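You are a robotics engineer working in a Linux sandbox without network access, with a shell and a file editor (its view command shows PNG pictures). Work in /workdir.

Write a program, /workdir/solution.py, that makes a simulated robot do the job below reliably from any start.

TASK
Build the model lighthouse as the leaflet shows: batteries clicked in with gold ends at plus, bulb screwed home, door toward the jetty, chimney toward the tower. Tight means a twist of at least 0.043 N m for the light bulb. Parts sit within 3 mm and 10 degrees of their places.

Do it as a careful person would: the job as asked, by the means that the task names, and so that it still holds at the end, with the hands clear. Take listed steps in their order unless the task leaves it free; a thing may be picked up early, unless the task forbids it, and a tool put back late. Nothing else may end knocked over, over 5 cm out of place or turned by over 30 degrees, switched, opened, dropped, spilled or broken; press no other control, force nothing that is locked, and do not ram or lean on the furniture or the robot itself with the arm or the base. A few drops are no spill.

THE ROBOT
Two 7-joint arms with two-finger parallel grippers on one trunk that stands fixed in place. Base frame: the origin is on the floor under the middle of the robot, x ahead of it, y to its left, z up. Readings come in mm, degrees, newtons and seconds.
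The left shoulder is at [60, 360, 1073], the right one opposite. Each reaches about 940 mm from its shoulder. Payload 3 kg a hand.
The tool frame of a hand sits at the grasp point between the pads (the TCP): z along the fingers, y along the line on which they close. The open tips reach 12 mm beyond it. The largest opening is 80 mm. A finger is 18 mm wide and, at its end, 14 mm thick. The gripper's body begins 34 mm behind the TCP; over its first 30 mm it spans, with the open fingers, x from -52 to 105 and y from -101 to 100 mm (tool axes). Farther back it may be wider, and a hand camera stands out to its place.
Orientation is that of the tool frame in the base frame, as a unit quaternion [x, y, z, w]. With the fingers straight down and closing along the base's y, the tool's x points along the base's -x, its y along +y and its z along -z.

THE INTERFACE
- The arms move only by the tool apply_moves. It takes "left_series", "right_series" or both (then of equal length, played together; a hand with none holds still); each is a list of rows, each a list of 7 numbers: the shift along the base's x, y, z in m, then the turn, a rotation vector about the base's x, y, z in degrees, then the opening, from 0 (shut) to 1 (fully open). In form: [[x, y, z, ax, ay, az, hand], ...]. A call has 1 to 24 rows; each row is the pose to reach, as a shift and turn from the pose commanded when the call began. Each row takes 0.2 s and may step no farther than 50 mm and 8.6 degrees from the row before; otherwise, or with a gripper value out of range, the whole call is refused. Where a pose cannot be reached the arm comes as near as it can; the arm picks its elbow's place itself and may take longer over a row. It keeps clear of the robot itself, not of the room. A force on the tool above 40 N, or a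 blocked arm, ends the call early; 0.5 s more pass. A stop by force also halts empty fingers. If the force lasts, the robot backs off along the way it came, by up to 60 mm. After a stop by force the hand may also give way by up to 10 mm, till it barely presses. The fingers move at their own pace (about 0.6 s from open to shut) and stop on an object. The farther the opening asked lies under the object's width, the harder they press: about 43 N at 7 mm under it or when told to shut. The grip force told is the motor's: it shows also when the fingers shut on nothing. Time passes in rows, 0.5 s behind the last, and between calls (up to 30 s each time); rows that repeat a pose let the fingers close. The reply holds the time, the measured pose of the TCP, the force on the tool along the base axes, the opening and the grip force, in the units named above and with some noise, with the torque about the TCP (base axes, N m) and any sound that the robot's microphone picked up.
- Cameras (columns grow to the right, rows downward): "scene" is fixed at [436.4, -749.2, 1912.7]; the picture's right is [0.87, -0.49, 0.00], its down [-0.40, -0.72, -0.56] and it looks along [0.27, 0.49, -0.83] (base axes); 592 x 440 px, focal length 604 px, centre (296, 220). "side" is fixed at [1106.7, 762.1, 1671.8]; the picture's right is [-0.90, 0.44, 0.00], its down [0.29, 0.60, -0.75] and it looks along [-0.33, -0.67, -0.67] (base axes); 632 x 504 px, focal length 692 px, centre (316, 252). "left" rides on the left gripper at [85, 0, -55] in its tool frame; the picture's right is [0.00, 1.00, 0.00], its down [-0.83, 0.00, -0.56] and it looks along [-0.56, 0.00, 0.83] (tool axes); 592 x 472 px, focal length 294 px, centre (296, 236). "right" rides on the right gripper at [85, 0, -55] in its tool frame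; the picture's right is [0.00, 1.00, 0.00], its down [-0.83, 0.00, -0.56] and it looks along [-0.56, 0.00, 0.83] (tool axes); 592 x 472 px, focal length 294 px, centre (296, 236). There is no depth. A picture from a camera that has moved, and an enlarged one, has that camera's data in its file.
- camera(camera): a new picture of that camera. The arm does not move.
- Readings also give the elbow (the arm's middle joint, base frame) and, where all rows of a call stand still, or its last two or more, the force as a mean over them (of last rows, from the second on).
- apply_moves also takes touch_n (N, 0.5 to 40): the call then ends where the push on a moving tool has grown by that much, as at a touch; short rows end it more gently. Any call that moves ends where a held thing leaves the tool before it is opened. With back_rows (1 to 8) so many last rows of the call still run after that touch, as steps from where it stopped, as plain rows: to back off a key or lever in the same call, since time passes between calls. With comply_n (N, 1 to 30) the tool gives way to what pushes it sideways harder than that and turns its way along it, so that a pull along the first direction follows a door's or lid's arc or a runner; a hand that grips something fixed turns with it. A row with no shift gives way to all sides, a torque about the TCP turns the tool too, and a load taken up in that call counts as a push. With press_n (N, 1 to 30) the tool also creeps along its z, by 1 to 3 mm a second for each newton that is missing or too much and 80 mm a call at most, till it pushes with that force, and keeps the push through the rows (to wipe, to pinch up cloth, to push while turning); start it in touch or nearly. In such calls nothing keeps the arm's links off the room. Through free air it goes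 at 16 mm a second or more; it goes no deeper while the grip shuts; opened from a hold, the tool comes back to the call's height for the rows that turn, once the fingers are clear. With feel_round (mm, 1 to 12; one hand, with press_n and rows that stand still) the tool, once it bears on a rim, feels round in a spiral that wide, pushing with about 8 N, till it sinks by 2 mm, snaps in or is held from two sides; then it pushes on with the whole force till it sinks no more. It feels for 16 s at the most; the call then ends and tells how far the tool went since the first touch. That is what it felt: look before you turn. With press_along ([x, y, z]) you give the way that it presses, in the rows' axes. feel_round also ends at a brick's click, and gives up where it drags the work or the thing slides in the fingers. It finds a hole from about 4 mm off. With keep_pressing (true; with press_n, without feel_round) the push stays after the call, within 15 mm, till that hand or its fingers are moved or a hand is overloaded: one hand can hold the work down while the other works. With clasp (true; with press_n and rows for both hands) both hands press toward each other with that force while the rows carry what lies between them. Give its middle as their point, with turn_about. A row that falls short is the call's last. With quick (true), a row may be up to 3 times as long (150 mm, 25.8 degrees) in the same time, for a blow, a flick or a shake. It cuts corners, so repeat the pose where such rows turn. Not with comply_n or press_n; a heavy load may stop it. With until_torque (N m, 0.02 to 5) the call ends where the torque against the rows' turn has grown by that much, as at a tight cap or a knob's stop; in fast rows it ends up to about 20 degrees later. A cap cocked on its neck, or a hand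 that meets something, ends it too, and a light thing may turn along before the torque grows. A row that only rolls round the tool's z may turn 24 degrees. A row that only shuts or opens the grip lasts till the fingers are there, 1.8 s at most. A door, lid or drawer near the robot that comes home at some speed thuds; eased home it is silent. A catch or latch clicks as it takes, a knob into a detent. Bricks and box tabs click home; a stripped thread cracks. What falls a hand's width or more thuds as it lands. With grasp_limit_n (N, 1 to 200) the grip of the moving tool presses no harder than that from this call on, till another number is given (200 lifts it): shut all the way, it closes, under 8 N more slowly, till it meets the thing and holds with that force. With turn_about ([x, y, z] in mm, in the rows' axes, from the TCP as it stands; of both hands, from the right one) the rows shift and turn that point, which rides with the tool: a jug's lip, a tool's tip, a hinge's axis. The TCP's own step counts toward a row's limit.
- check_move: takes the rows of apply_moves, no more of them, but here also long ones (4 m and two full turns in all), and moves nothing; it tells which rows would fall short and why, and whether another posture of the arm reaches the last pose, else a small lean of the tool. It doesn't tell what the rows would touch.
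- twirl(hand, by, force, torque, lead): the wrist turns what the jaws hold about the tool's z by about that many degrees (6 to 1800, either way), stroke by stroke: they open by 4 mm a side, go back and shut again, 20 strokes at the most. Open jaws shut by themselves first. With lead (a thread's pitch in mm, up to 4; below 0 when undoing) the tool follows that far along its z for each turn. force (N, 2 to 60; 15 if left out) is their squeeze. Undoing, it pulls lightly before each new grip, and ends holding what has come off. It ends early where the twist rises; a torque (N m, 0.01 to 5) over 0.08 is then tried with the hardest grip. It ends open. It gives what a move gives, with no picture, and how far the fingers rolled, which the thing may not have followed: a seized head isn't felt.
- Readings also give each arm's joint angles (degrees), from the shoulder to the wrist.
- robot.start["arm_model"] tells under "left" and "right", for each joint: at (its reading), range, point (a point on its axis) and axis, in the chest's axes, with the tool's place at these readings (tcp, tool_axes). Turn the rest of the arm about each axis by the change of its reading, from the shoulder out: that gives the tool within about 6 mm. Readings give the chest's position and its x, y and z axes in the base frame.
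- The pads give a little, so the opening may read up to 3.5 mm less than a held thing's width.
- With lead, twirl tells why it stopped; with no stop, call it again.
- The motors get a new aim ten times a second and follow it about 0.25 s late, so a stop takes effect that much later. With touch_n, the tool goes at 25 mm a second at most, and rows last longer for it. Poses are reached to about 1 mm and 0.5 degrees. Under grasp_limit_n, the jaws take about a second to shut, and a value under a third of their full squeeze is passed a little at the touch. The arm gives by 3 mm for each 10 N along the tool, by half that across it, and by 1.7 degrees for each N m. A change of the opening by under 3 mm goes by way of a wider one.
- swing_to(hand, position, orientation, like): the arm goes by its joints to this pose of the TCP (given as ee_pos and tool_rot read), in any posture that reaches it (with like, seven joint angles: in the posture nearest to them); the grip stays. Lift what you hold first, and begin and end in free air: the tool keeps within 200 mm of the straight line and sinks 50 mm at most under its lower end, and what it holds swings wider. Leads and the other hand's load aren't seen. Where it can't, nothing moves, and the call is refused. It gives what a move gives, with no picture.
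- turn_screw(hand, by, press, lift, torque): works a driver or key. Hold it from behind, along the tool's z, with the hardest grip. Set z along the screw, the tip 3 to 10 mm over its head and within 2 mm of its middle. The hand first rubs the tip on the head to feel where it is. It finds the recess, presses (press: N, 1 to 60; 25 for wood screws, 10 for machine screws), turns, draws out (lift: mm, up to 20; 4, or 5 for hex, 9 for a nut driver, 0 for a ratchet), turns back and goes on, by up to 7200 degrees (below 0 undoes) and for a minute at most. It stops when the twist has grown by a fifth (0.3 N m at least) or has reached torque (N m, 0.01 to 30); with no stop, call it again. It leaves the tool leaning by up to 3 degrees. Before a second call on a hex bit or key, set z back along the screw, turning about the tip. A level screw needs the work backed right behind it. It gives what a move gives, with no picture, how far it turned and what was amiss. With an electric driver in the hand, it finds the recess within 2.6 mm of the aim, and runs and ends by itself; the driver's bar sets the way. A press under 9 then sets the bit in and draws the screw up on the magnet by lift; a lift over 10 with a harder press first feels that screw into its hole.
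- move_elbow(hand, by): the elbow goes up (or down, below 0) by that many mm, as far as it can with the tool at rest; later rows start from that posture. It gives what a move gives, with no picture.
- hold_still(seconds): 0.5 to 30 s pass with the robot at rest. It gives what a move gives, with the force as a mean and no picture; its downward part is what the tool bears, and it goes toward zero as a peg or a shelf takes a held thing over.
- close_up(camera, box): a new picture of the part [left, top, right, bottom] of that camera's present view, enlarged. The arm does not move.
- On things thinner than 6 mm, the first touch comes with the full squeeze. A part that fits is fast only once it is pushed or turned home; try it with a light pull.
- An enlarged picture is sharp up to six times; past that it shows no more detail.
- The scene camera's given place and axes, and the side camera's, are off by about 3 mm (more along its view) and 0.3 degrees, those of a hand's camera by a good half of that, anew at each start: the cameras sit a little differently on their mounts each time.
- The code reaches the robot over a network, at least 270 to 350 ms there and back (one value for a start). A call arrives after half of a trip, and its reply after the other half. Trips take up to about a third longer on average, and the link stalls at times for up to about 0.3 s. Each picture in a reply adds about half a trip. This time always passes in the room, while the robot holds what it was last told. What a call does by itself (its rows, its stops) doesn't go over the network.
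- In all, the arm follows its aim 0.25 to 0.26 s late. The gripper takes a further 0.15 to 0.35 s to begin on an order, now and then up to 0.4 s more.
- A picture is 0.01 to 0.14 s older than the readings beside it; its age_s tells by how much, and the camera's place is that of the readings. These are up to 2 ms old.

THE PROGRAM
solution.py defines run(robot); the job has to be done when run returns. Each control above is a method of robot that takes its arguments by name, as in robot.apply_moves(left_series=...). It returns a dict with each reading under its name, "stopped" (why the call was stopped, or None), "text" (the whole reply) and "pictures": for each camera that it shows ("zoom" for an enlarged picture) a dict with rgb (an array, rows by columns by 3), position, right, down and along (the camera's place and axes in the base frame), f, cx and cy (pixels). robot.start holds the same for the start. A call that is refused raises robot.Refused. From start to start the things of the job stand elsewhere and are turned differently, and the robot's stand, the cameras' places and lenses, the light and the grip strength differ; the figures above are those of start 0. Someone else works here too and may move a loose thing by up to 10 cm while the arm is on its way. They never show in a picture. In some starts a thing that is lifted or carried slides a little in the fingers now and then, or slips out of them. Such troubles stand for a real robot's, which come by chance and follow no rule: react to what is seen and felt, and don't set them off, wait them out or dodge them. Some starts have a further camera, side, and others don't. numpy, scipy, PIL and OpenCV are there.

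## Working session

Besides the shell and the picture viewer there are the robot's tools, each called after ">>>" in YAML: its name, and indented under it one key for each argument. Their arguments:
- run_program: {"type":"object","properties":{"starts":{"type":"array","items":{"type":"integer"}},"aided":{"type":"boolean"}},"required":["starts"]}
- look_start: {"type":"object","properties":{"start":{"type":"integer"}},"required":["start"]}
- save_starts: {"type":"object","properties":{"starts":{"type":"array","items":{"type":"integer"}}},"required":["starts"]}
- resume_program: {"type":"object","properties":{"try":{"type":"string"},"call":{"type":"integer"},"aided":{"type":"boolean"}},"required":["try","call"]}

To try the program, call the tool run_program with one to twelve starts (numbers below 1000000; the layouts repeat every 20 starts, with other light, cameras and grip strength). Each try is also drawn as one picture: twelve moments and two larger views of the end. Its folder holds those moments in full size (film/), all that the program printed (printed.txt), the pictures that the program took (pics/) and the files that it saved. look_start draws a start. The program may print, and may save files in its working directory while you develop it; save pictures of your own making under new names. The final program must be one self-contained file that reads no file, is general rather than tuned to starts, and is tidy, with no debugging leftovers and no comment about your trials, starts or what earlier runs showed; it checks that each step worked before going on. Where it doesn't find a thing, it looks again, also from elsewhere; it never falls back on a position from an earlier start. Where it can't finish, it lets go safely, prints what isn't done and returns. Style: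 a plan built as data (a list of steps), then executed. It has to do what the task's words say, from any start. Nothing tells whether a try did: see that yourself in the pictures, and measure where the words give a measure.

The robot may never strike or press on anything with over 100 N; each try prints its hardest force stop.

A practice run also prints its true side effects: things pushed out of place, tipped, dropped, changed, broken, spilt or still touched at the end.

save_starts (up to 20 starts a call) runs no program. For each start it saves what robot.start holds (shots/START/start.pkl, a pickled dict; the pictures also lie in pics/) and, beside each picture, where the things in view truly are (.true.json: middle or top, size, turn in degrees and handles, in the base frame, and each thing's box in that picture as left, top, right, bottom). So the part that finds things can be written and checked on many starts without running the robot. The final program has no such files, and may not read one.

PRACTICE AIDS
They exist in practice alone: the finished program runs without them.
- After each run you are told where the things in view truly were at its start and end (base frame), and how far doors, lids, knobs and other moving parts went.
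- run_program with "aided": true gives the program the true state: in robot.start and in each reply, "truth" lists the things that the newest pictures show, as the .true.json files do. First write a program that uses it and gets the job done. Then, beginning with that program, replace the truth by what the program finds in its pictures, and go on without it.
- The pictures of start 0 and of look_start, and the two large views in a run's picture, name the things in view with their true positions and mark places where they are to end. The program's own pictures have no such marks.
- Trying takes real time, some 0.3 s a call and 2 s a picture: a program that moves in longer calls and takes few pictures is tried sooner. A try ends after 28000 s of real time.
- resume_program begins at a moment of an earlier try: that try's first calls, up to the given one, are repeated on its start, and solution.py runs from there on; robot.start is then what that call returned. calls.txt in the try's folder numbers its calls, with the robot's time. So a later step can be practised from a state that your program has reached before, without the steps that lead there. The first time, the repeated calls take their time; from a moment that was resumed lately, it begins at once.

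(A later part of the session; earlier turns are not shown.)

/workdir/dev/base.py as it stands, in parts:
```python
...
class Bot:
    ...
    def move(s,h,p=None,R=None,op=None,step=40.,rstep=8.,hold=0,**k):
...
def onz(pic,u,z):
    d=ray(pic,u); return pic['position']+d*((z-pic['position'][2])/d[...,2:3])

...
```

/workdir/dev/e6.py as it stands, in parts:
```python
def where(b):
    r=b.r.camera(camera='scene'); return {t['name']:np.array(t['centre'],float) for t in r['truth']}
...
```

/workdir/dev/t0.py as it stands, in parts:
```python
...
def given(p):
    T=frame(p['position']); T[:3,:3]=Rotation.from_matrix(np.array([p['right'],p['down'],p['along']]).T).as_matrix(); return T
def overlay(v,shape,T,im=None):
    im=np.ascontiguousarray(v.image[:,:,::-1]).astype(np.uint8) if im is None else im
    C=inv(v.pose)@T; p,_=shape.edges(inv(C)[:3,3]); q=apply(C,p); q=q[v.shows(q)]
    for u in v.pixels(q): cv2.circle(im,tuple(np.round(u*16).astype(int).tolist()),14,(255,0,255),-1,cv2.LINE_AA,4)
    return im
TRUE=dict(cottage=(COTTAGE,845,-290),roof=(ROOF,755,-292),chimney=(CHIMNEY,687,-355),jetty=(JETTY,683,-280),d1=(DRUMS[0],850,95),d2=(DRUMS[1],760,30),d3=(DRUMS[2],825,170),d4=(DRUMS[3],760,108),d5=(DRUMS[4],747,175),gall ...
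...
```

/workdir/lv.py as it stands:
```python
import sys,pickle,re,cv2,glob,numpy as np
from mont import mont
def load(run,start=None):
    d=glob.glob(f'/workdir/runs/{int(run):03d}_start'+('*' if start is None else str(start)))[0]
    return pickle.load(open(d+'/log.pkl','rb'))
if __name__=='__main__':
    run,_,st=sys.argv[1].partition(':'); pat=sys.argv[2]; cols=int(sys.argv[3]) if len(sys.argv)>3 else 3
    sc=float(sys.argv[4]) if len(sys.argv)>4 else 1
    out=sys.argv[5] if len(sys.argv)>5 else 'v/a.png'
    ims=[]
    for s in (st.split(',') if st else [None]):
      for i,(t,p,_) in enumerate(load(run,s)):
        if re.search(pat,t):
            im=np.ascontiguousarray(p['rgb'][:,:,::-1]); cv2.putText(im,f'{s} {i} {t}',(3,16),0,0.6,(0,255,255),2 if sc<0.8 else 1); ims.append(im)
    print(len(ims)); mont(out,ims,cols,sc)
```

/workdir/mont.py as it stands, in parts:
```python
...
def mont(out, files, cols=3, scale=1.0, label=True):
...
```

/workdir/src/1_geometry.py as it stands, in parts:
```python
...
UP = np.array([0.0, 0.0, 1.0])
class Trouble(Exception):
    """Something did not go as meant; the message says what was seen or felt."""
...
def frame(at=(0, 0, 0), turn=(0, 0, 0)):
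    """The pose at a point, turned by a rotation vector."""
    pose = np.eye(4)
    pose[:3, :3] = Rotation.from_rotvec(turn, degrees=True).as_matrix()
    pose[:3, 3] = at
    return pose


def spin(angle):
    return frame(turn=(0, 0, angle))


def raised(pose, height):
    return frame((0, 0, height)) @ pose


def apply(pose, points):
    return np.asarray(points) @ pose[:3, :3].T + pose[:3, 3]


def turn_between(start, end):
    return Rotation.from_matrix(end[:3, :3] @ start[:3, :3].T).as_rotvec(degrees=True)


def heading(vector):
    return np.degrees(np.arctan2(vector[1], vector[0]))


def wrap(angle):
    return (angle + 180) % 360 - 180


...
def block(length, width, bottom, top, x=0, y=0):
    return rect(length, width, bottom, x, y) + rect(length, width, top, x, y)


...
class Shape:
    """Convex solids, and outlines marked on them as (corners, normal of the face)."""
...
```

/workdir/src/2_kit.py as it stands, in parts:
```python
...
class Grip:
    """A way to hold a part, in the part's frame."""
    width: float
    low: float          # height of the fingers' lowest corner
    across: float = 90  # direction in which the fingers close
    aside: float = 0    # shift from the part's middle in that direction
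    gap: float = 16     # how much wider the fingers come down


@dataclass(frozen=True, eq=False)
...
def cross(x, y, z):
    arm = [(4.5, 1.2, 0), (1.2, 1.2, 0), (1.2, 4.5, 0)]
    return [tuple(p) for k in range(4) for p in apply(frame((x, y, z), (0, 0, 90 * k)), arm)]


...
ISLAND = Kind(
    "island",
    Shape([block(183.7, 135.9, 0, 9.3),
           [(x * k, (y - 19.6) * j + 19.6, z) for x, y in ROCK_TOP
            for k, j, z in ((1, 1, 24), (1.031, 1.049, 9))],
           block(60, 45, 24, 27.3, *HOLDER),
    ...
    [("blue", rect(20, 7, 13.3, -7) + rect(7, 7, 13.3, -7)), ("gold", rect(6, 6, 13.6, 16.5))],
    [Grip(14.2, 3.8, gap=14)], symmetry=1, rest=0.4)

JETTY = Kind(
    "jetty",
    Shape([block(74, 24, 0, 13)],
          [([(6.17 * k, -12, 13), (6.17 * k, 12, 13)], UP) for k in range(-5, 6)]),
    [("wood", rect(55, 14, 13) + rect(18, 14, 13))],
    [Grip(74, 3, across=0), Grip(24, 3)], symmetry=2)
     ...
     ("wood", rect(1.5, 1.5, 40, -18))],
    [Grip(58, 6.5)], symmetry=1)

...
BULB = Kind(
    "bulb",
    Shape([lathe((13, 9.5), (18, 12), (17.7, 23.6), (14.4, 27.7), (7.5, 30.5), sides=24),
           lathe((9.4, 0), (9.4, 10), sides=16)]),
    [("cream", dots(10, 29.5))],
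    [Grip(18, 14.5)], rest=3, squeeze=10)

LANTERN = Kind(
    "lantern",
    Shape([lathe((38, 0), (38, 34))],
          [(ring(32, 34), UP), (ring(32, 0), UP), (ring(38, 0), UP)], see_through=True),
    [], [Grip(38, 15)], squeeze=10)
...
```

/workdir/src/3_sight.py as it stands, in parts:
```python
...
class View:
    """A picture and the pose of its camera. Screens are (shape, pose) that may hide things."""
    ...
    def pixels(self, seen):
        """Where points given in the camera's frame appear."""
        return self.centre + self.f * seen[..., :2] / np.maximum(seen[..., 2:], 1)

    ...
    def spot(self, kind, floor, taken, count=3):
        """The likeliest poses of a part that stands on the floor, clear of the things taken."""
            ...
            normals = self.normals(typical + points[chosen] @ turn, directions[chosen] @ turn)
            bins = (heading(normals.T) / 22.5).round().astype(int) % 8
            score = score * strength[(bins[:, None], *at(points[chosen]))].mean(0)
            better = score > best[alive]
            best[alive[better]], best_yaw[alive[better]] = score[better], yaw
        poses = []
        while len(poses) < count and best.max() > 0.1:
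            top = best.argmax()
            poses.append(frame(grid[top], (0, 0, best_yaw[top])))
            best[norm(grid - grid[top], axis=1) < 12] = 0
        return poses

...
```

View /workdir/v/a.png

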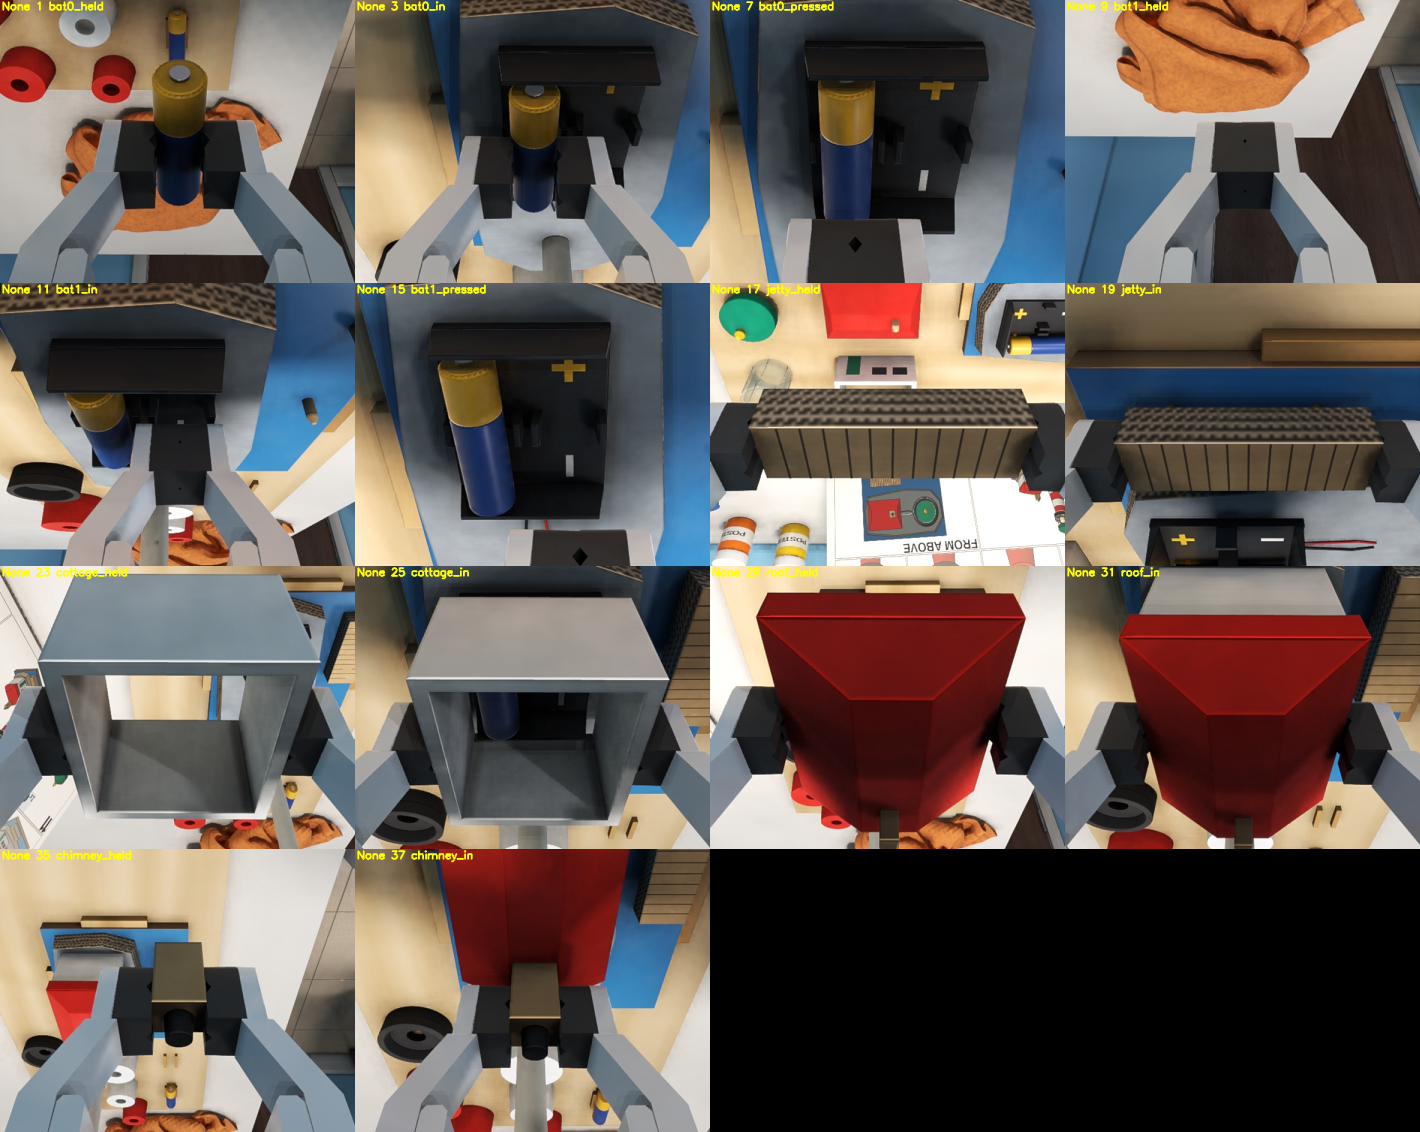

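View /workdir/v/c.png

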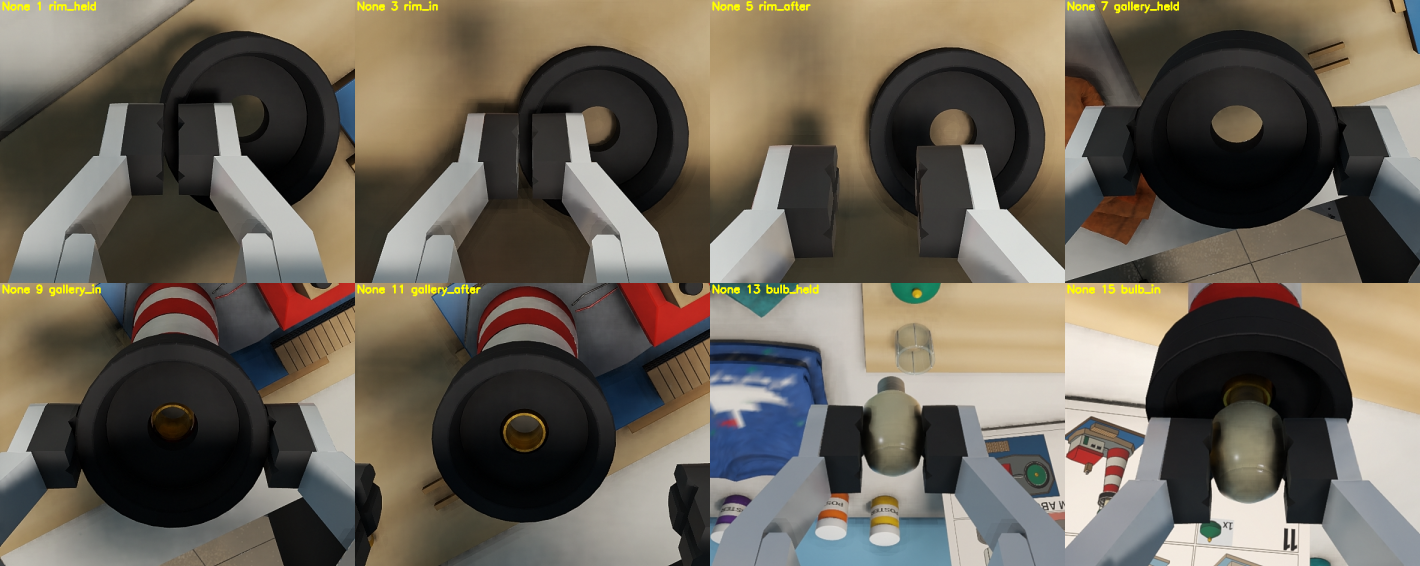

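```bash
cd /workdir && cat > src/4_arm.py <<'E'
# ---------------------------------------------------------------- the arms

FINGERS_DOWN = np.diag([-1.0, 1.0, -1.0, 1.0])
WIDEST = 80
LONGEST_STRETCH = 708

# The hand in the tool frame: a finger as (thickness, from z, to z), the rest as boxes.
FINGER = [(15, 3, 12), (17.5, -8, 3), (27, -34, -8)]
FINGER_SHAPE = Shape([block(18, thick, *span, y=thick / 2) for thick, *span in FINGER])
HAND = [((-32, -101, -100), (32, 101, -34)), ((-52, -16, -70), (-30, 16, -34)),
        ((32, -22, -85), (110, 22, -40)), ((-60, -60, -270), (60, 60, -100))]
HAND_CORNERS = np.array([corner for box in HAND for corner in itertools.product(*zip(*box))])


def tool_pose(at, yaw, roll=0, tilt=0):
    """Fingers down, then swung toward the camera's side by tilt and turned by yaw."""
    return frame(at) @ spin(yaw) @ frame(turn=(roll, tilt, 0)) @ FINGERS_DOWN


def hand_boxes(narrowest, widest):
    """The room that the hand takes while its opening goes from one width to the other."""
    fingers = [np.sort([(-9, side * narrowest / 2, top), (9, side * (widest / 2 + thick), tip)], 0)
               for thick, top, tip in FINGER for side in (-1, 1)]
    return np.array(HAND + fingers, float)


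def headroom(pose, boxes, cloud, margin):
    """How far above the pose the boxes, coming straight down, get within margin of the cloud."""
    up = np.where(abs(pose[2, :3]) < 1e-6, 1e-6, pose[2, :3])
    points = apply(inv(pose), cloud)[:, None]
    one, other = (points - boxes[:, 0] + margin) / up, (points - boxes[:, 1] - margin) / up
    enters, leaves = np.minimum(one, other).max(2), np.maximum(one, other).min(2)
    return leaves[enters < leaves].max(initial=-np.inf)


def camera_turn(picture):
    axes = np.array([picture[axis] for axis in ("right", "down", "along")]).T
    return frame(turn=Rotation.from_matrix(axes).as_rotvec(degrees=True))


class Arm:
    """One arm with its gripper and camera."""

    def __init__(self, robot, side):
        self.robot, self.side, self.sign = robot, side, 1 if side == "left" else -1
        start, picture = robot.start, robot.start["pictures"][side]
        self.shoulder = np.add(start["chest position"], start["arm_model"][side]["point"][1])
        self.rest = tool_pose(self.shoulder + (390, 90 * self.sign, -20), -90 * self.sign)
        self.opening = WIDEST
        self.note(start)
        self.lens = inv(self.pose) @ frame(picture["position"]) @ camera_turn(picture)
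        self.mounting = inv(camera_turn(picture)) @ frame(-self.pose[:3, 3]) @ self.pose
        self.whole_view = View(picture, self.pose @ self.lens)

    def note(self, reply):
        turn = Rotation.from_quat(reply[f"{self.side}_tool_rot"]).as_rotvec(degrees=True)
        self.pose = frame(reply[f"{self.side}_ee_pos"], turn)
        self.width = reply[f"{self.side}_gripper_width"]
        self.reply = reply

    def stance(self, pose):
        """A pose as x, y, z, yaw, roll and tilt; the yaw is unwound into the wrist's range."""
        axis = np.cross(-UP, pose[:3, 2])
        lean = axis / (norm(axis) + 1e-9) * np.degrees(np.arccos(np.clip(-pose[2, 2], -1, 1)))
        middle = heading(pose[:3, 3] - self.shoulder) - 45 * self.sign
        yaw = middle + wrap(heading((frame(turn=-lean) @ pose @ FINGERS_DOWN)[:, 0]) - middle)
        return np.r_[pose[:3, 3], yaw, apply(spin(-yaw), lean)[:2]]

    def strain(self, pose):
        """How awkward a pose is for the arm; infinite if it is beyond its reach."""
        along, inward = pose[:3, 2], self.shoulder - pose[:3, 3]
        wound = abs(self.stance(pose)[3] - heading(-inward) + 45 * self.sign)
        inward = inward + 207 * along
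        aside = inward - (inward @ along) * along
        stretch = norm(inward - 88 * aside / norm(aside))
        if stretch > LONGEST_STRETCH or wound > 152:
            return np.inf
        return max(0, stretch - 670) / 12 + (wound / 150) ** 4

    def line(self, start, end, stride):
        """Poses from the start (left out) to the end, at most a stride apart."""
        a, b = self.stance(start), self.stance(end)
        count = int(max(norm((b - a)[:3]) / stride, norm((b - a)[3:]) / 7.5)) + 1
        return [tool_pose(s[:3], *s[3:]) for s in np.linspace(a, b, count + 1)[1:]]

    def play(self, poses, **options):
        """Runs through the poses. Tells whether a touch ended the move."""
        start = self.pose
        for first in range(0, len(poses), 22):
            batch = poses[first:first + 22]
            rows = [[*(pose[:3, 3] - start[:3, 3]) / 1000, *turn_between(start, pose),
                     self.opening / WIDEST] for pose in batch]
            self.note(self.robot.apply_moves(**{f"{self.side}_series": rows}, **options))
            stopped, start = self.reply["stopped"], batch[-1]
            if stopped and "touch_n" in options and "changed by" in stopped:
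                return True
            if stopped:
                raise Trouble(f"the {self.side} arm stopped: {stopped}")
        return False

    def go(self, *waypoints, stride=40, **options):
        """Moves along straight lines and comes to rest. Tells whether a touch ended the move."""
        poses = [pose for start, end in zip((self.pose, *waypoints), waypoints)
                 for pose in self.line(start, end, stride)]
        return self.play(poses + 2 * poses[-1:], **options)

    def lift(self, height, stride=10):
        self.go(raised(self.pose, height), stride=stride)

    def settle(self, goal, tolerance=0.4):
        """Moves to a pose nearby and corrects what the arm misses it by."""
        for _ in range(6):
            self.go(goal, stride=15)
            miss = self.pose[:3, 3] - goal[:3, 3]
            if norm(miss[:2]) < tolerance and norm(turn_between(self.pose, goal)) < 1:
                return
        if norm(miss) > 3:
            raise Trouble(f"the {self.side} arm stays {norm(miss):.0f} mm short of its aim")

    def set_opening(self, opening, **options):
        self.opening = min(opening, WIDEST)
        self.play([self.pose] * 2, **options)

    def view(self, around=None, radius=0, screens=()):
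        """A new picture of the hand's camera: whole, or enlarged around a point."""
        if around is None:
            picture = self.robot.camera(camera=self.side)["pictures"][self.side]
        else:
            whole, seen = self.whole_view, apply(inv(self.pose @ self.lens), around)
            half = max(whole.f * radius / max(seen[2], 1), 40) * np.array([1.25, 1])
            box = np.clip(whole.pixels(seen) + [-half, half], 0, whole.size).round().astype(int)
            if (box[1] - box[0]).min() < 40:
                raise Trouble("the place is out of the camera's sight")
            picture = self.robot.close_up(camera=self.side, box=box.ravel().tolist())
            picture = picture["pictures"]["zoom"]
        self.pose = frame(self.pose[:3, 3]) @ camera_turn(picture) @ self.mounting
        fingers = [(FINGER_SHAPE, self.pose @ spin(side) @ frame((0, self.width / 2, 0)))
                   for side in (0, 180)]
        return View(picture, self.pose @ self.lens, [*fingers, *screens])


E
cat > src/5_planner.py <<'E'
# ---------------------------------------------------------------- choosing a grasp

TILTS = (0, 8, -8, 15, -15, 22, -22, 28, 33)
LETTING_GO = 7      # by how much the fingers open to let go


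@dataclass(eq=False)
class Part:
    kind: Kind
    pose: np.ndarray

    @property
    def cloud(self):
        return apply(self.pose, self.kind.shape.cloud)

    @property
    def middle(self):
        return apply(self.pose, self.kind.shape.middle)


@dataclass(eq=False)
class Grasp:
    """How a part is taken and set down."""
    arm: Arm
    part: Part
    grip: Grip
    hold: np.ndarray    # the part's pose in the tool frame
    pick: np.ndarray    # the part's pose where it is taken, in the turn that suits the hand
    place: np.ndarray   # the same where it is set down
    rise: float         # how high over that place the hand has to let go
    cost: float


def grip_pose(grip, side, tilt):
    """The tool's pose in the frame of the part that it holds."""
    sine, cosine = np.sin(np.radians(tilt)), np.cos(np.radians(tilt))
    at = (6 * sine, 0, grip.low + 12 * cosine + 9 * abs(sine))
    return (spin(grip.across - 90) @ frame((0, grip.aside, 0)) @ spin(side)
            @ tool_pose(at, 0, tilt=tilt))


def equivalents(kind, pose):
    """The poses in which a part looks as it does in this one."""
    count = kind.symmetry or 36
    return [pose @ spin(360 * k / count) for k in range(count)]


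def best_approach(arm, poses, hold, boxes, cloud, floor, fall, failed=()):
    """Of a part's equivalent poses, the one that the hand comes down to best.

    Gives the cost, that pose, and how far above it (at most by fall) the hand has to stop.
    """
    cloud = cloud[norm(cloud[:, :2] - poses[0][:2, 3], axis=1) < 240]
    best = np.inf, None, 0
    for pose in poses:
        tool = pose @ inv(hold)
        cost = max(arm.strain(tool), arm.strain(raised(tool, 80)))
        cost += sum(3 for other in failed if norm(turn_between(other, tool)) < 25)
        if cost >= best[0] or apply(tool, HAND_CORNERS)[:, 2].min() < floor + 14:
            continue
        for margin, price in ((8, 0), (4, 1), (2.5, 2), (1, 4)):
            rise = max(0, headroom(tool, boxes, cloud, margin))
            if rise <= fall and cost + price + rise / 30 < best[0]:
                best = cost + price + rise / 30, pose, rise
            if rise == 0:
                break
    return best


def plan_grasps(arms, part, goal, fall, cloud, floor, failed):
    """The feasible ways to bring a part to a pose. Failed holds (arm, tool pose) to shy from."""
    kind = part.kind
    for arm, (rank, grip), side, tilt in itertools.product(arms, enumerate(kind.grips), (0, 180),
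                                                           TILTS):
        if abs(tilt) > grip.lean or (side and kind.symmetry != 1 and not grip.aside):
            continue
        hold = inv(grip_pose(grip, side, tilt))
        boxes = hand_boxes(grip.width, min(grip.width + grip.gap, WIDEST))
        taking, pick, _ = best_approach(arm, equivalents(kind, part.pose), hold, boxes, cloud, floor,
                                        0, [tool for who, tool in failed if who is arm])
        if pick is None:
            continue
        boxes = hand_boxes(grip.width, grip.width + LETTING_GO)
        leaving, place, rise = best_approach(arm, equivalents(kind, goal), hold, boxes, cloud, floor,
                                             fall)
        if place is not None:
            cost = taking + leaving + abs(tilt) / 11 + 3 * rank
            yield Grasp(arm, part, grip, hold, pick, place, rise, cost)


E
python3 - <<'E'
import re
p='/workdir/src/2_kit.py'; s=open(p).read()
s=s.replace("""    gap: float = 16     # how much wider the fingers come down
""","""    gap: float = 16     # how much wider the fingers come down
    lean: float = 33    # how far the hand may lean
""").replace("[Grip(14.2, 3.8, gap=14)]","[Grip(14.2, 3.8, gap=14, lean=22)]").replace("[Grip(18, 14.5)]","[Grip(18, 14.5, lean=0)]")
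open(p,'w').write(s)
E
cat > dev/p1.py <<'E'
exec(open('/workdir/dev/t0.py').read())
import pickle
exec(open('/workdir/src/4_arm.py').read()+open('/workdir/src/5_planner.py').read())
class R: pass
# strain model check and plans
for s in map(int,sys.argv[1].split(',')):
    R.start=pickle.load(open(f'/workdir/shots/{s}/start.pkl','rb'))
    arms=[Arm(R,h) for h in('right','left')]; print(s,[a.shoulder for a in arms])
    parts={n:Part(k,frame((x,y,748.2+k.rest),(0,0,-90))) for n,(k,x,y) in TRUE.items()}
    I=parts['island'].pose
    fence=np.array([(945,y,z) for y in range(-450,250,10) for z in range(748,1000,10)])
    steps=[('bat1',(42,32,27.2),12),('bat2',(42,8,27.2),12),('jetty',(35,-49,9),0),('cottage',(42,20,24),0),('roof',(42,20,50),0),('chimney',(24,20,80),0)]+[(f'd{k+1}',(-52,20,24+24*k),80) for k in range(5)]+[('gallery',(-52,20,144),4),('bulb',(-52,20,145.8),5),('lantern',(-52,20,151),0),('dome',(-52,20,177.3),0)]
    for n,seat,fall in steps:
        t=time.process_time()
        cloud=np.vstack([p.cloud for m,p in parts.items() if m!=n]+[fence])
        G=sorted(plan_grasps(arms,parts[n],I@frame(seat),fall,cloud,748.2,[]),key=lambda g:g.cost)
        print(f'{n:8s}',len(G),'%.1fs'%(time.process_time()-t),*[f"| {g.arm.side[0]} w{g.grip.width:.0f} c{g.cost:.1f} y{g.arm.stance(g.pick@inv(g.hold))[3]:.0f}>{g.arm.stance(g.place@inv(g.hold))[3]:.0f} t{g.arm.stance(g.pick@inv(g.hold))[5]:.0f} r{g.rise:.0f}" for g in G[:3]])
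        parts[n].pose=I@frame(seat)
E
python3 dev/p1.py 0; python3 - <<'E'
import pickle,glob
for s in range(20):
    try: d=pickle.load(open(f'/workdir/shots/{s}/start.pkl','rb')); print(s,d['chest position'],d['chest axes'][0],d['arm_model']['left']['point'][1],end=' ; ')
    except Exception as e: print(s,'-',end=' ')
E
```

```text
0 [array([  59.8, -360. , 1073.1]), array([  59.8,  360. , 1073.1])]
bat1     3 0.1s | r w14 c3.3 y90>90 t-15 r11 | r w14 c3.7 y90>90 t-8 r11 | r w14 c7.1 y90>90 t-22 r11
bat2     5 0.2s | r w14 c5.4 y90>90 t0 r11 | r w14 c6.1 y90>90 t-8 r11 | r w14 c6.7 y90>90 t-15 r11
jetty    8 0.5s | r w74 c3.8 y0>0 t-8 r0 | r w74 c4.0 y0>0 t0 r0 | r w74 c4.4 y0>0 t-15 r0
cottage  0 0.3s
roof     1 0.4s | r w58 c8.8 y-90>-90 t33 r0
chimney  8 0.4s | r w14 c1.0 y90>90 t0 r0 | r w14 c1.7 y90>90 t8 r0 | r w14 c1.7 y90>90 t-8 r0
d1       6 1.4s | l w56 c7.3 y-190>-180 t28 r76 | l w56 c7.3 y-200>-170 t33 r74 | l w56 c8.1 y-190>-200 t22 r78
d2       16 6.3s | l w51 c3.8 y-60>-50 t-22 r54 | l w51 c4.4 y-70>-30 t-15 r55 | l w51 c5.1 y-220>-190 t22 r54
d3       8 1.4s | l w46 c3.0 y-60>-50 t-22 r30 | l w46 c3.4 y-140>-190 t22 r30 | l w46 c3.5 y-50>-30 t-15 r31
d4       12 1.9s | l w41 c2.2 y-60>-50 t-22 r6 | l w41 c2.5 y-110>-190 t22 r6 | l w41 c2.7 y-60>-30 t-15 r7
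d5       7 0.4s | l w36 c2.0 y-60>-50 t-22 r0 | l w36 c2.3 y-80>-190 t22 r0 | l w36 c2.6 y-60>-30 t-15 r0
gallery  1 1.2s | l w6 c12.8 y-210>-180 t33 r4
bulb     1 0.6s | r w18 c2.3 y40>70 t0 r3
lantern  9 2.0s | r w38 c1.9 y0>70 t-8 r0 | r w38 c2.4 y40>70 t-15 r0 | r w38 c2.5 y130>130 t15 r0
dome     9 3.1s | r w44 c2.7 y40>70 t-8 r0 | r w44 c2.8 y40>150 t8 r0 | r w44 c3.4 y40>70 t-15 r0
0 [-0.2, -0.0, 1073.1] [1.0, -0.0004, 0.0] [60.0, 360.0, 0.0] ; 1 [-0.0, -0.1, 1072.8] [1.0, -0.0004, 0.0] [60.0, 360.0, 0.0] ; 2 [-0.1, -0.2, 1073.0] [1.0, -0.0004, 0.0] [60.0, 360.0, 0.0] ; 3 [-0.1, 0.0, 1073.1] [1.0, -0.0004, 0.0] [60.0, 360.0, 0.0] ; 4 [0.2, 0.1, 1073.2] [1.0, -0.0004, 0.0] [60.0, 360.0, 0.0] ; 5 [0.0, -0.1, 1072.9] [1.0, 0.0, 0.0] [60.0, 360.0, 0.0] ; 6 [-0.0, 0.1, 1073.1] [1.0, -0.0004, 0.0] [60.0, 360.0, 0.0] ; 7 [-0.2, -0.1, 1072.8] [1.0, -0.0004, 0.0] [60.0, 360.0, 0.0] ; 8 [0.0, 0.1, 1072.9] [1.0, -0.0004, 0.0] [60.0, 360.0, 0.0] ; 9 [-0.0, -0.0, 1073.0] [1.0, -0.0004, 0.0] [60.0, 360.0, 0.0] ; 10 [-0.1, 0.0, 1073.0] [1.0, -0.0004, 0.0] [60.0, 360.0, 0.0] ; 11 [0.0, 0.1, 1073.1] [1.0, 0.0, 0.0] [60.0, 360.0, 0.0] ; 12 [-0.0, -0.0, 1073.1] [1.0, -0.0004, 0.0] [60.0, 360.0, 0.0] ; 13 [0.0, -0.1, 1073.0] [1.0, -0.0004, 0.0] [60.0, 360.0, 0.0] ; 14 [-0.1, -0.0, 1072.9] [1.0, -0.0004, 0.0] [60.0, 360.0, 0.0] ; 15 [0.2, -0.0, 1073.0] [1.0, -0.0004, 0.0] [60.0, 360.0, 0.0] ; 16 [-0.2, 0.1, 1073.0] [1.0, -0.0004, 0.0] [60.0, 360.0, 0.0] ; 17 [-0.0, 0.3, 1073.1] [1.0, -0.0004, 0.0] [60.0, 360.0, 0.0] ; 18 [0.1, -0.0, 1072.9] [1.0, 0.0, 0.0] [60.0, 360.0, 0.0] ; 19 [-0.1, 0.0, 1073.0] [1.0, 0.0, 0.0] [60.0, 360.0, 0.0] ; 
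```

```bash
cd /workdir && python3 - <<'E'
import json,glob,pickle,numpy as np,cv2,sys
sys.path.insert(0,'dev')
from base import *
for s in (0,1,5,9,14):
    f=glob.glob(f'shots/{s}/**/*scene.true.json',recursive=True)[0]
    d=json.load(open(f))
    d=d if isinstance(d,list) else d.get('things',d)
    print(s,[(t['name'],t.get('centre'),t.get('size')) for t in d if any(w in t['name'] for w in('shirt','leaf','island','board'))])
s=pickle.load(open('shots/0/start.pkl','rb')); p=s['pictures']['scene']
for u in ((317,155),(454,277)): print(onz(p,u,742))
q=s['pictures']['side']; cv2.imwrite('v/a.png',q['rgb'][:,:,::-1])
for u in ((365,63),(524,176)):
    print([onz(p,u,z) for z in (900,950,1000)])
E
```

```text
0 [('orange t-shirt', [717.0, 315.0, 765.0], None)]
1 [('orange t-shirt', [717.0, 315.0, 765.0], None)]
5 [('model island', [740.0, -120.0, 825.0], [184.0, 136.0, 154.0])]
9 [('orange t-shirt', [717.0, 315.0, 765.0], None)]
14 [('orange t-shirt', [717.0, 315.0, 765.0], None)]
[964.04  91.86 742.  ]
[1051.79 -356.72  742.  ]
[array([1143.89,  175.75,  900.  ]), array([1108.96,  130.09,  950.  ]), array([1074.03,   84.42, 1000.  ])]
[array([1248.88, -285.96,  900.  ]), array([1208.77, -308.84,  950.  ]), array([1168.65, -331.71, 1000.  ])]
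```

View /workdir/v/a.png

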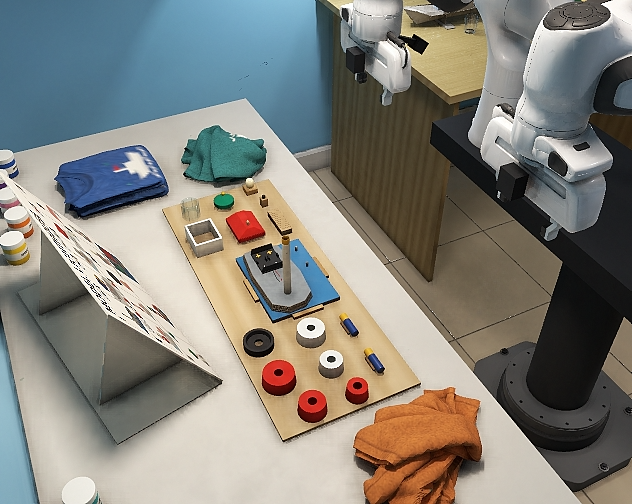

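```bash
cd /workdir && cat > src/5_planner.py <<'E'
# ---------------------------------------------------------------- choosing a grasp

TILTS = (0, 8, -8, 15, -15, 22, -22, 28, 33)
LETTING_GO = 7      # by how much the fingers open to let go


@dataclass(eq=False)
class Part:
    kind: Kind
    pose: np.ndarray
    built_in: bool = False

    @property
    def cloud(self):
        return apply(self.pose, self.kind.shape.cloud)

    @property
    def middle(self):
        return apply(self.pose, self.kind.shape.middle)


class Site:
    """What is known of the work place: the island, the parts, and the area that they take up."""

    def __init__(self, island):
        self.island = Part(ISLAND, island, built_in=True)
        self.parts = [self.island]
        self.area = None

    @property
    def floor(self):
        return self.island.pose[2, 3]

    def cloud(self, without=None):
        return np.vstack([part.cloud for part in self.parts if part is not without])

    def screens(self, without=None):
        return [(part.kind.shape, part.pose) for part in self.parts if part is not without]

    def mark_area(self):
        cloud = self.cloud()[:, :2]
        self.area = cloud.min(0), cloud.max(0)

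    def sunk(self, points):
        """How deep the points dip into the clutter that may lie beside and behind the kit."""
        low, high = self.area or (np.full(2, -np.inf), np.full(2, np.inf))
        outside = np.c_[points[:, :2] - high, low[1] - points[:, 1]].max(1)
        return (self.floor + 14 + np.clip(0.7 * outside, 0, 70) - points[:, 2]).max()


@dataclass(eq=False)
class Grasp:
    """How a part is taken and set down."""
    arm: Arm
    part: Part
    grip: Grip
    hold: np.ndarray    # the part's pose in the tool frame
    pick: np.ndarray    # the part's pose where it is taken, in the turn that suits the hand
    place: np.ndarray   # the same where it is set down
    rise: float         # how high over that place the hand has to let go
    cost: float


def grip_pose(grip, side, tilt):
    """The tool's pose in the frame of the part that it holds."""
    sine, cosine = np.sin(np.radians(tilt)), np.cos(np.radians(tilt))
    at = (6 * sine, 0, grip.low + 12 * cosine + 9 * abs(sine))
    return (spin(grip.across - 90) @ frame((0, grip.aside, 0)) @ spin(side)
            @ tool_pose(at, 0, tilt=tilt))


def equivalents(kind, pose):
    """The poses in which a part looks as it does in this one."""
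    count = kind.symmetry or 36
    return [pose @ spin(360 * k / count) for k in range(count)]


def best_approach(site, arm, part, pose, hold, boxes, fall=0, shunned=()):
    """Of the turns in which the part can have that pose, the one that the hand comes down to best.

    Gives the cost, the turned pose, and how far above it (at most by fall) the hand must stop.
    """
    cloud = site.cloud(without=part)
    cloud = cloud[norm(cloud[:, :2] - pose[:2, 3], axis=1) < 230]
    options = []
    for turned in equivalents(part.kind, pose):
        tool = turned @ inv(hold)
        corners = apply(tool, HAND_CORNERS)
        if corners[:, 2].min() > site.floor + 14:
            options.append((max(arm.strain(tool), arm.strain(raised(tool, 80)))
                            + max(0, site.sunk(corners)) / 10
                            + sum(3 for who, other in shunned
                                  if who is arm and norm(turn_between(other, tool)) < 25), turned))
    best = np.inf, None, 0
    for cost, turned in sorted(options, key=lambda option: option[0]):
        for margin, price in ((8, 0), (4, 1), (2.5, 2), (1, 4)):
            if cost + price >= best[0]:
                break
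            rise = max(0, headroom(turned @ inv(hold), boxes, cloud, margin))
            if rise <= fall and cost + price + rise / 30 < best[0]:
                best = cost + price + rise / 30, turned, rise
    return best


def plan_grasps(site, arms, part, goal, fall, shunned):
    """The feasible ways to bring a part to a pose; those near (arm, tool pose) in shunned cost more."""
    for arm, (rank, grip), side, tilt in itertools.product(arms, enumerate(part.kind.grips),
                                                           (0, 180), TILTS):
        if abs(tilt) > grip.lean or (side and part.kind.symmetry != 1 and not grip.aside):
            continue
        hold = inv(grip_pose(grip, side, tilt))
        boxes = hand_boxes(grip.width, min(grip.width + grip.gap, WIDEST))
        taking, pick, _ = best_approach(site, arm, part, part.pose, hold, boxes, shunned=shunned)
        if pick is None:
            continue
        boxes = hand_boxes(grip.width, grip.width + LETTING_GO)
        leaving, place, rise = best_approach(site, arm, part, goal, hold, boxes, fall)
        if place is not None:
            cost = taking + leaving + max(tilt / 12, -tilt / 7) + 3 * rank
            yield Grasp(arm, part, grip, hold, pick, place, rise, cost)


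E
sed -i 's/\[Grip(58, 6.5)\]/[Grip(58, 7.5)]/' src/2_kit.py
cat > dev/p1.py <<'E'
exec(open('/workdir/dev/t0.py').read())
import pickle
exec(open('/workdir/src/4_arm.py').read()+open('/workdir/src/5_planner.py').read())
class R: pass
R.start=pickle.load(open(f'/workdir/shots/0/start.pkl','rb'))
arms=[Arm(R,h) for h in('right','left')]
parts={n:Part(k,frame((x,y,748.2+k.rest),(0,0,-90))) for n,(k,x,y) in TRUE.items()}
I=parts.pop('island').pose
site=Site(I); site.parts+=parts.values(); site.mark_area()
steps=[('bat1',(42,32,27.2),12),('bat2',(42,8,27.2),12),('jetty',(35,-49,9),0),('cottage',(42,20,24),0),('roof',(42,20,50),0),('chimney',(24,20,80),0)]+[(f'd{k+1}',(-52,20,24+24*k),80) for k in range(5)]+[('gallery',(-52,20,144),4),('bulb',(-52,20,145.8),5),('lantern',(-52,20,151),0),('dome',(-52,20,177.3),0)]
for n,seat,fall in steps:
    t=time.process_time()
    G=sorted(plan_grasps(site,arms,parts[n],I@frame(seat),fall,[]),key=lambda g:g.cost)
    print(f'{n:8s}',len(G),'%.1fs'%(time.process_time()-t),*[f"| {g.arm.side[0]} w{g.grip.width:.0f} c{g.cost:.1f} y{g.arm.stance(g.pick@inv(g.hold))[3]:.0f}>{g.arm.stance(g.place@inv(g.hold))[3]:.0f} t{g.arm.stance(g.pick@inv(g.hold))[5]:.0f} r{g.rise:.0f}" for g in G[:3]])
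    parts[n].pose=I@frame(seat)
E
python3 dev/p1.py
```

```text
bat1     3 0.1s | r w14 c4.1 y90>90 t-15 r11 | r w14 c4.1 y90>90 t-8 r11 | r w14 c8.2 y90>90 t-22 r11
bat2     5 0.2s | r w14 c5.4 y90>90 t0 r11 | r w14 c6.5 y90>90 t-8 r11 | r w14 c7.0 y90>90 t8 r11
jetty    8 0.5s | r w74 c4.0 y0>0 t0 r0 | r w74 c4.2 y0>0 t-8 r0 | r w74 c4.6 y180>180 t8 r0
cottage  5 0.3s | r w56 c4.1 y90>90 t0 r0 | r w56 c6.5 y90>90 t-8 r0 | r w56 c7.8 y90>90 t-15 r0
roof     7 0.3s | r w58 c4.0 y90>90 t0 r0 | r w58 c4.7 y90>90 t8 r0 | r w58 c5.1 y90>90 t-8 r0
chimney  8 0.2s | r w14 c1.0 y90>90 t0 r0 | r w14 c1.7 y90>90 t8 r0 | r w14 c2.2 y0>90 t-8 r0
d1       6 0.8s | l w56 c7.0 y-190>-180 t28 r76 | l w56 c7.1 y-200>-170 t33 r74 | l w56 c7.3 y-210>-200 t22 r78
d2       16 2.9s | l w51 c4.9 y-60>-50 t-22 r54 | l w51 c5.0 y-220>-190 t22 r54 | r w51 c5.2 y160>120 t28 r52
d3       8 0.5s | l w46 c3.2 y-140>-190 t22 r30 | l w46 c3.5 y-140>-170 t28 r28 | l w46 c4.3 y-150>-200 t15 r31
d4       12 0.5s | l w41 c2.4 y-110>-190 t22 r6 | l w41 c2.6 y-120>-170 t28 r4 | l w41 c3.0 y-120>-170 t33 r2
d5       7 0.3s | l w36 c2.2 y-80>-190 t22 r0 | l w36 c2.5 y-90>-170 t28 r0 | l w36 c2.9 y-100>-170 t33 r0
gallery  1 1.0s | l w6 c12.5 y-210>-180 t33 r4
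bulb     1 0.2s | r w18 c2.5 y-60>70 t0 r3
lantern  9 0.8s | r w38 c2.4 y-10>70 t-8 r0 | r w38 c2.4 y130>130 t15 r0 | r w38 c2.4 y160>150 t8 r0
dome     9 1.6s | r w44 c2.8 y40>150 t8 r0 | r w44 c3.2 y-40>70 t-8 r0 | r w44 c3.3 y40>140 t15 r0
```

```bash
cd /workdir && sed -i 's/\[Grip(18, 14.5, lean=0)\]/[Grip(18, 15, lean=0)]/' src/2_kit.py && sed -i 's|cost + price + rise / 30|cost + price + 4 * rise / (fall + 1)|' src/5_planner.py && cat > dev/t8.py <<'E'
exec(open('/workdir/dev/t0.py').read())
src=open('/workdir/src/3_sight.py').read().replace("poses.append(frame(grid[top], (0, 0, best_yaw[top])))","poses.append((frame(grid[top], (0, 0, best_yaw[top])),best[top]))")
exec(src)
res={}; tt={}
for s in map(int,sys.argv[1].split(',')):
    L={t:p for t,p,_ in load(13,s)}
    for h in('right','left'):
        v=View(L['survey_'+h],given(L['survey_'+h]))
        for n,(k,x,y) in TRUE.items():
            if n=='bat2': continue
            t=time.process_time()
            taken=[] if n=='island' else [(kk.shape,frame((xx,yy,748),(0,0,-90))) for m,(kk,xx,yy) in TRUE.items() if m=='island' or (n in('jetty','lantern') and m not in('jetty','lantern') and (yy<-100 or h=='left'))]
            P=v.spot(k,748.2,taken,3); tt[n]=tt.get(n,0)+time.process_time()-t
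            T=[(xx,yy) for kk,xx,yy in TRUE.values() if kk is k]
            res.setdefault((n,h),[]).append(','.join(('*' if min(norm(p[:2,3]-t) for t in T)<7 else '')+'%.0f'%(100*sc) for p,sc in P) or '-')
for n,h in sorted(res): print(n,h,'%.1f'%tt[n],*res[n,h])
E
python3 dev/t8.py 0,2,3,7,10
```

```text
bat1 left 8.8 *43,*30 *49,*46 *45,*32 *50,*36,10 *48,*35
bat1 right 8.8 *45,*44,15 *46,*45,17 *45,*42,15 *47,*44,*18 *45,*45,15
bulb left 3.1 35,24,22 35,27,26 14,14,12 - 34,29,25
bulb right 3.1 *51,40,38 34,32,27 *54,38,35 52,34,34 52,44,34
chimney left 3.0 23,21,20 22,21,21 26,26,21 23,22,21 25,21,20
chimney right 3.0 *46,27,23 *48,27,19 *45,28,24 *51,27,26 *48,*28,23
cottage left 35.8 21,20,20 23,22,22 22,21,20 23,22,22 24,22,22
cottage right 35.8 *53,30,27 *59,29,27 *55,30,27 *58,33,27 *56,29,28
d1 left 2.3 *53,34,19 *54,32,20 *54,35,20 *54,36,22 *54,36,17
d1 right 2.3 *49,27,25 *49,27,26 *48,27,24 *48,28,23 *51,25,24
d2 left 3.9 *52,33,30 *53,29,28 *53,31,29 *55,32,27 *55,32,30
d2 right 3.9 *44,24,24 *42,24,23 *42,25,24 *42,25,24 *43,24,22
d3 left 2.4 *59,33,30 *62,29,29 *61,32,29 *63,32,28 *61,31,28
d3 right 2.4 27,18,18 27,17,17 27,17,17 25,19,18 25,17,17
d4 left 3.5 *53,26,24 *54,27,22 *55,27,21 *58,27,19 *56,26,18
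d4 right 3.5 *45,23,18 *48,21,18 *48,22,19 *48,22,20 *48,22,19
d5 left 2.4 *63,30,28 *65,32,26 *64,31,28 *66,30,26 *66,31,27
d5 right 2.4 24,23,20 23,22,20 23,23,20 22,22,20 23,21,20
dome left 2.0 - - - - -
dome right 2.0 *62 *60 *62 *63 *61
gallery left 2.4 *59,29,21 *61,35,22 *60,34,21 *64,38,21 *59,29,25
gallery right 2.4 *58,26,20 *58,34,19 *58,34,23 *58,34,19 *58,33,21
island left 5.9 19,14,14 17,11,11 18,12,11 22,18,15 20,12,12
island right 5.9 *44,22,20 *48,24,24 *47,25,24 *47,27,22 *46,28,25
jetty left 23.1 19,19,19 20,20,19 21,20,19 21,20,19 20,20,20
jetty right 23.1 21,21,*19 *23,21,21 19,19,*19 *28,24,23 *24,22,20
lantern left 4.9 26,22,22 26,23,22 25,23,22 27,22,21 27,23,21
lantern right 4.9 37,*31,28 36,*34,29 37,*32,27 35,*33,29 35,*30,28
roof left 8.8 20,18,18 21,19,18 20,19,18 22,20,20 22,19,19
roof right 8.8 *49,26,24 *55,26,24 *49,26,24 *51,24,24 *38,24,23
```

```bash
cd /workdir && cat > dev/t9.py <<'E'
exec(open('/workdir/dev/t0.py').read())
ims=[]
for s in (2,3,7,10):
    L={t:p for t,p,_ in load(13,s)}; v=View(L['survey_right'],given(L['survey_right']))
    im=None
    taken=[(kk.shape,frame((xx,yy,748),(0,0,-90))) for m,(kk,xx,yy) in TRUE.items() if m not in('jetty','lantern','bulb') and yy<-100]
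    for k in (JETTY,LANTERN,BULB):
        P=v.spot(k,748.2,taken,2); print(k.name,[p[:2,3] for p in P])
        for p in P: im=overlay(v,k.shape,p,im)
    ims.append(im[:330])
mont('v/a.png',ims,2,1.5)
E
python3 dev/t9.py
```

```text
jetty [array([ 679.2, -275.4]), array([ 679.2, -287.4])]
lantern [array([839.2,   0.6]), array([ 835.2, -387.4])]
bulb [array([ 689.2, -419.4]), array([ 695.2, -405.4])]
jetty [array([ 694.4, -417.2]), array([708.4, 134.8])]
lantern [array([846.4,   0.8]), array([ 838.4, -387.2])]
bulb [array([ 692.4, -419.2]), array([758.4,  14.8])]
jetty [array([ 683.4, -276.2]), array([ 681.4, -264.2])]
lantern [array([845.4,   3.8]), array([ 841.4, -392.2])]
bulb [array([ 691.4, -426.2]), array([759.4,  19.8])]
jetty [array([ 683.5, -280.4]), array([ 681.5, -268.4])]
lantern [array([843.5,  -2.4]), array([ 841.5, -394.4])]
bulb [array([ 691.5, -430.4]), array([759.5,  11.6])]
```

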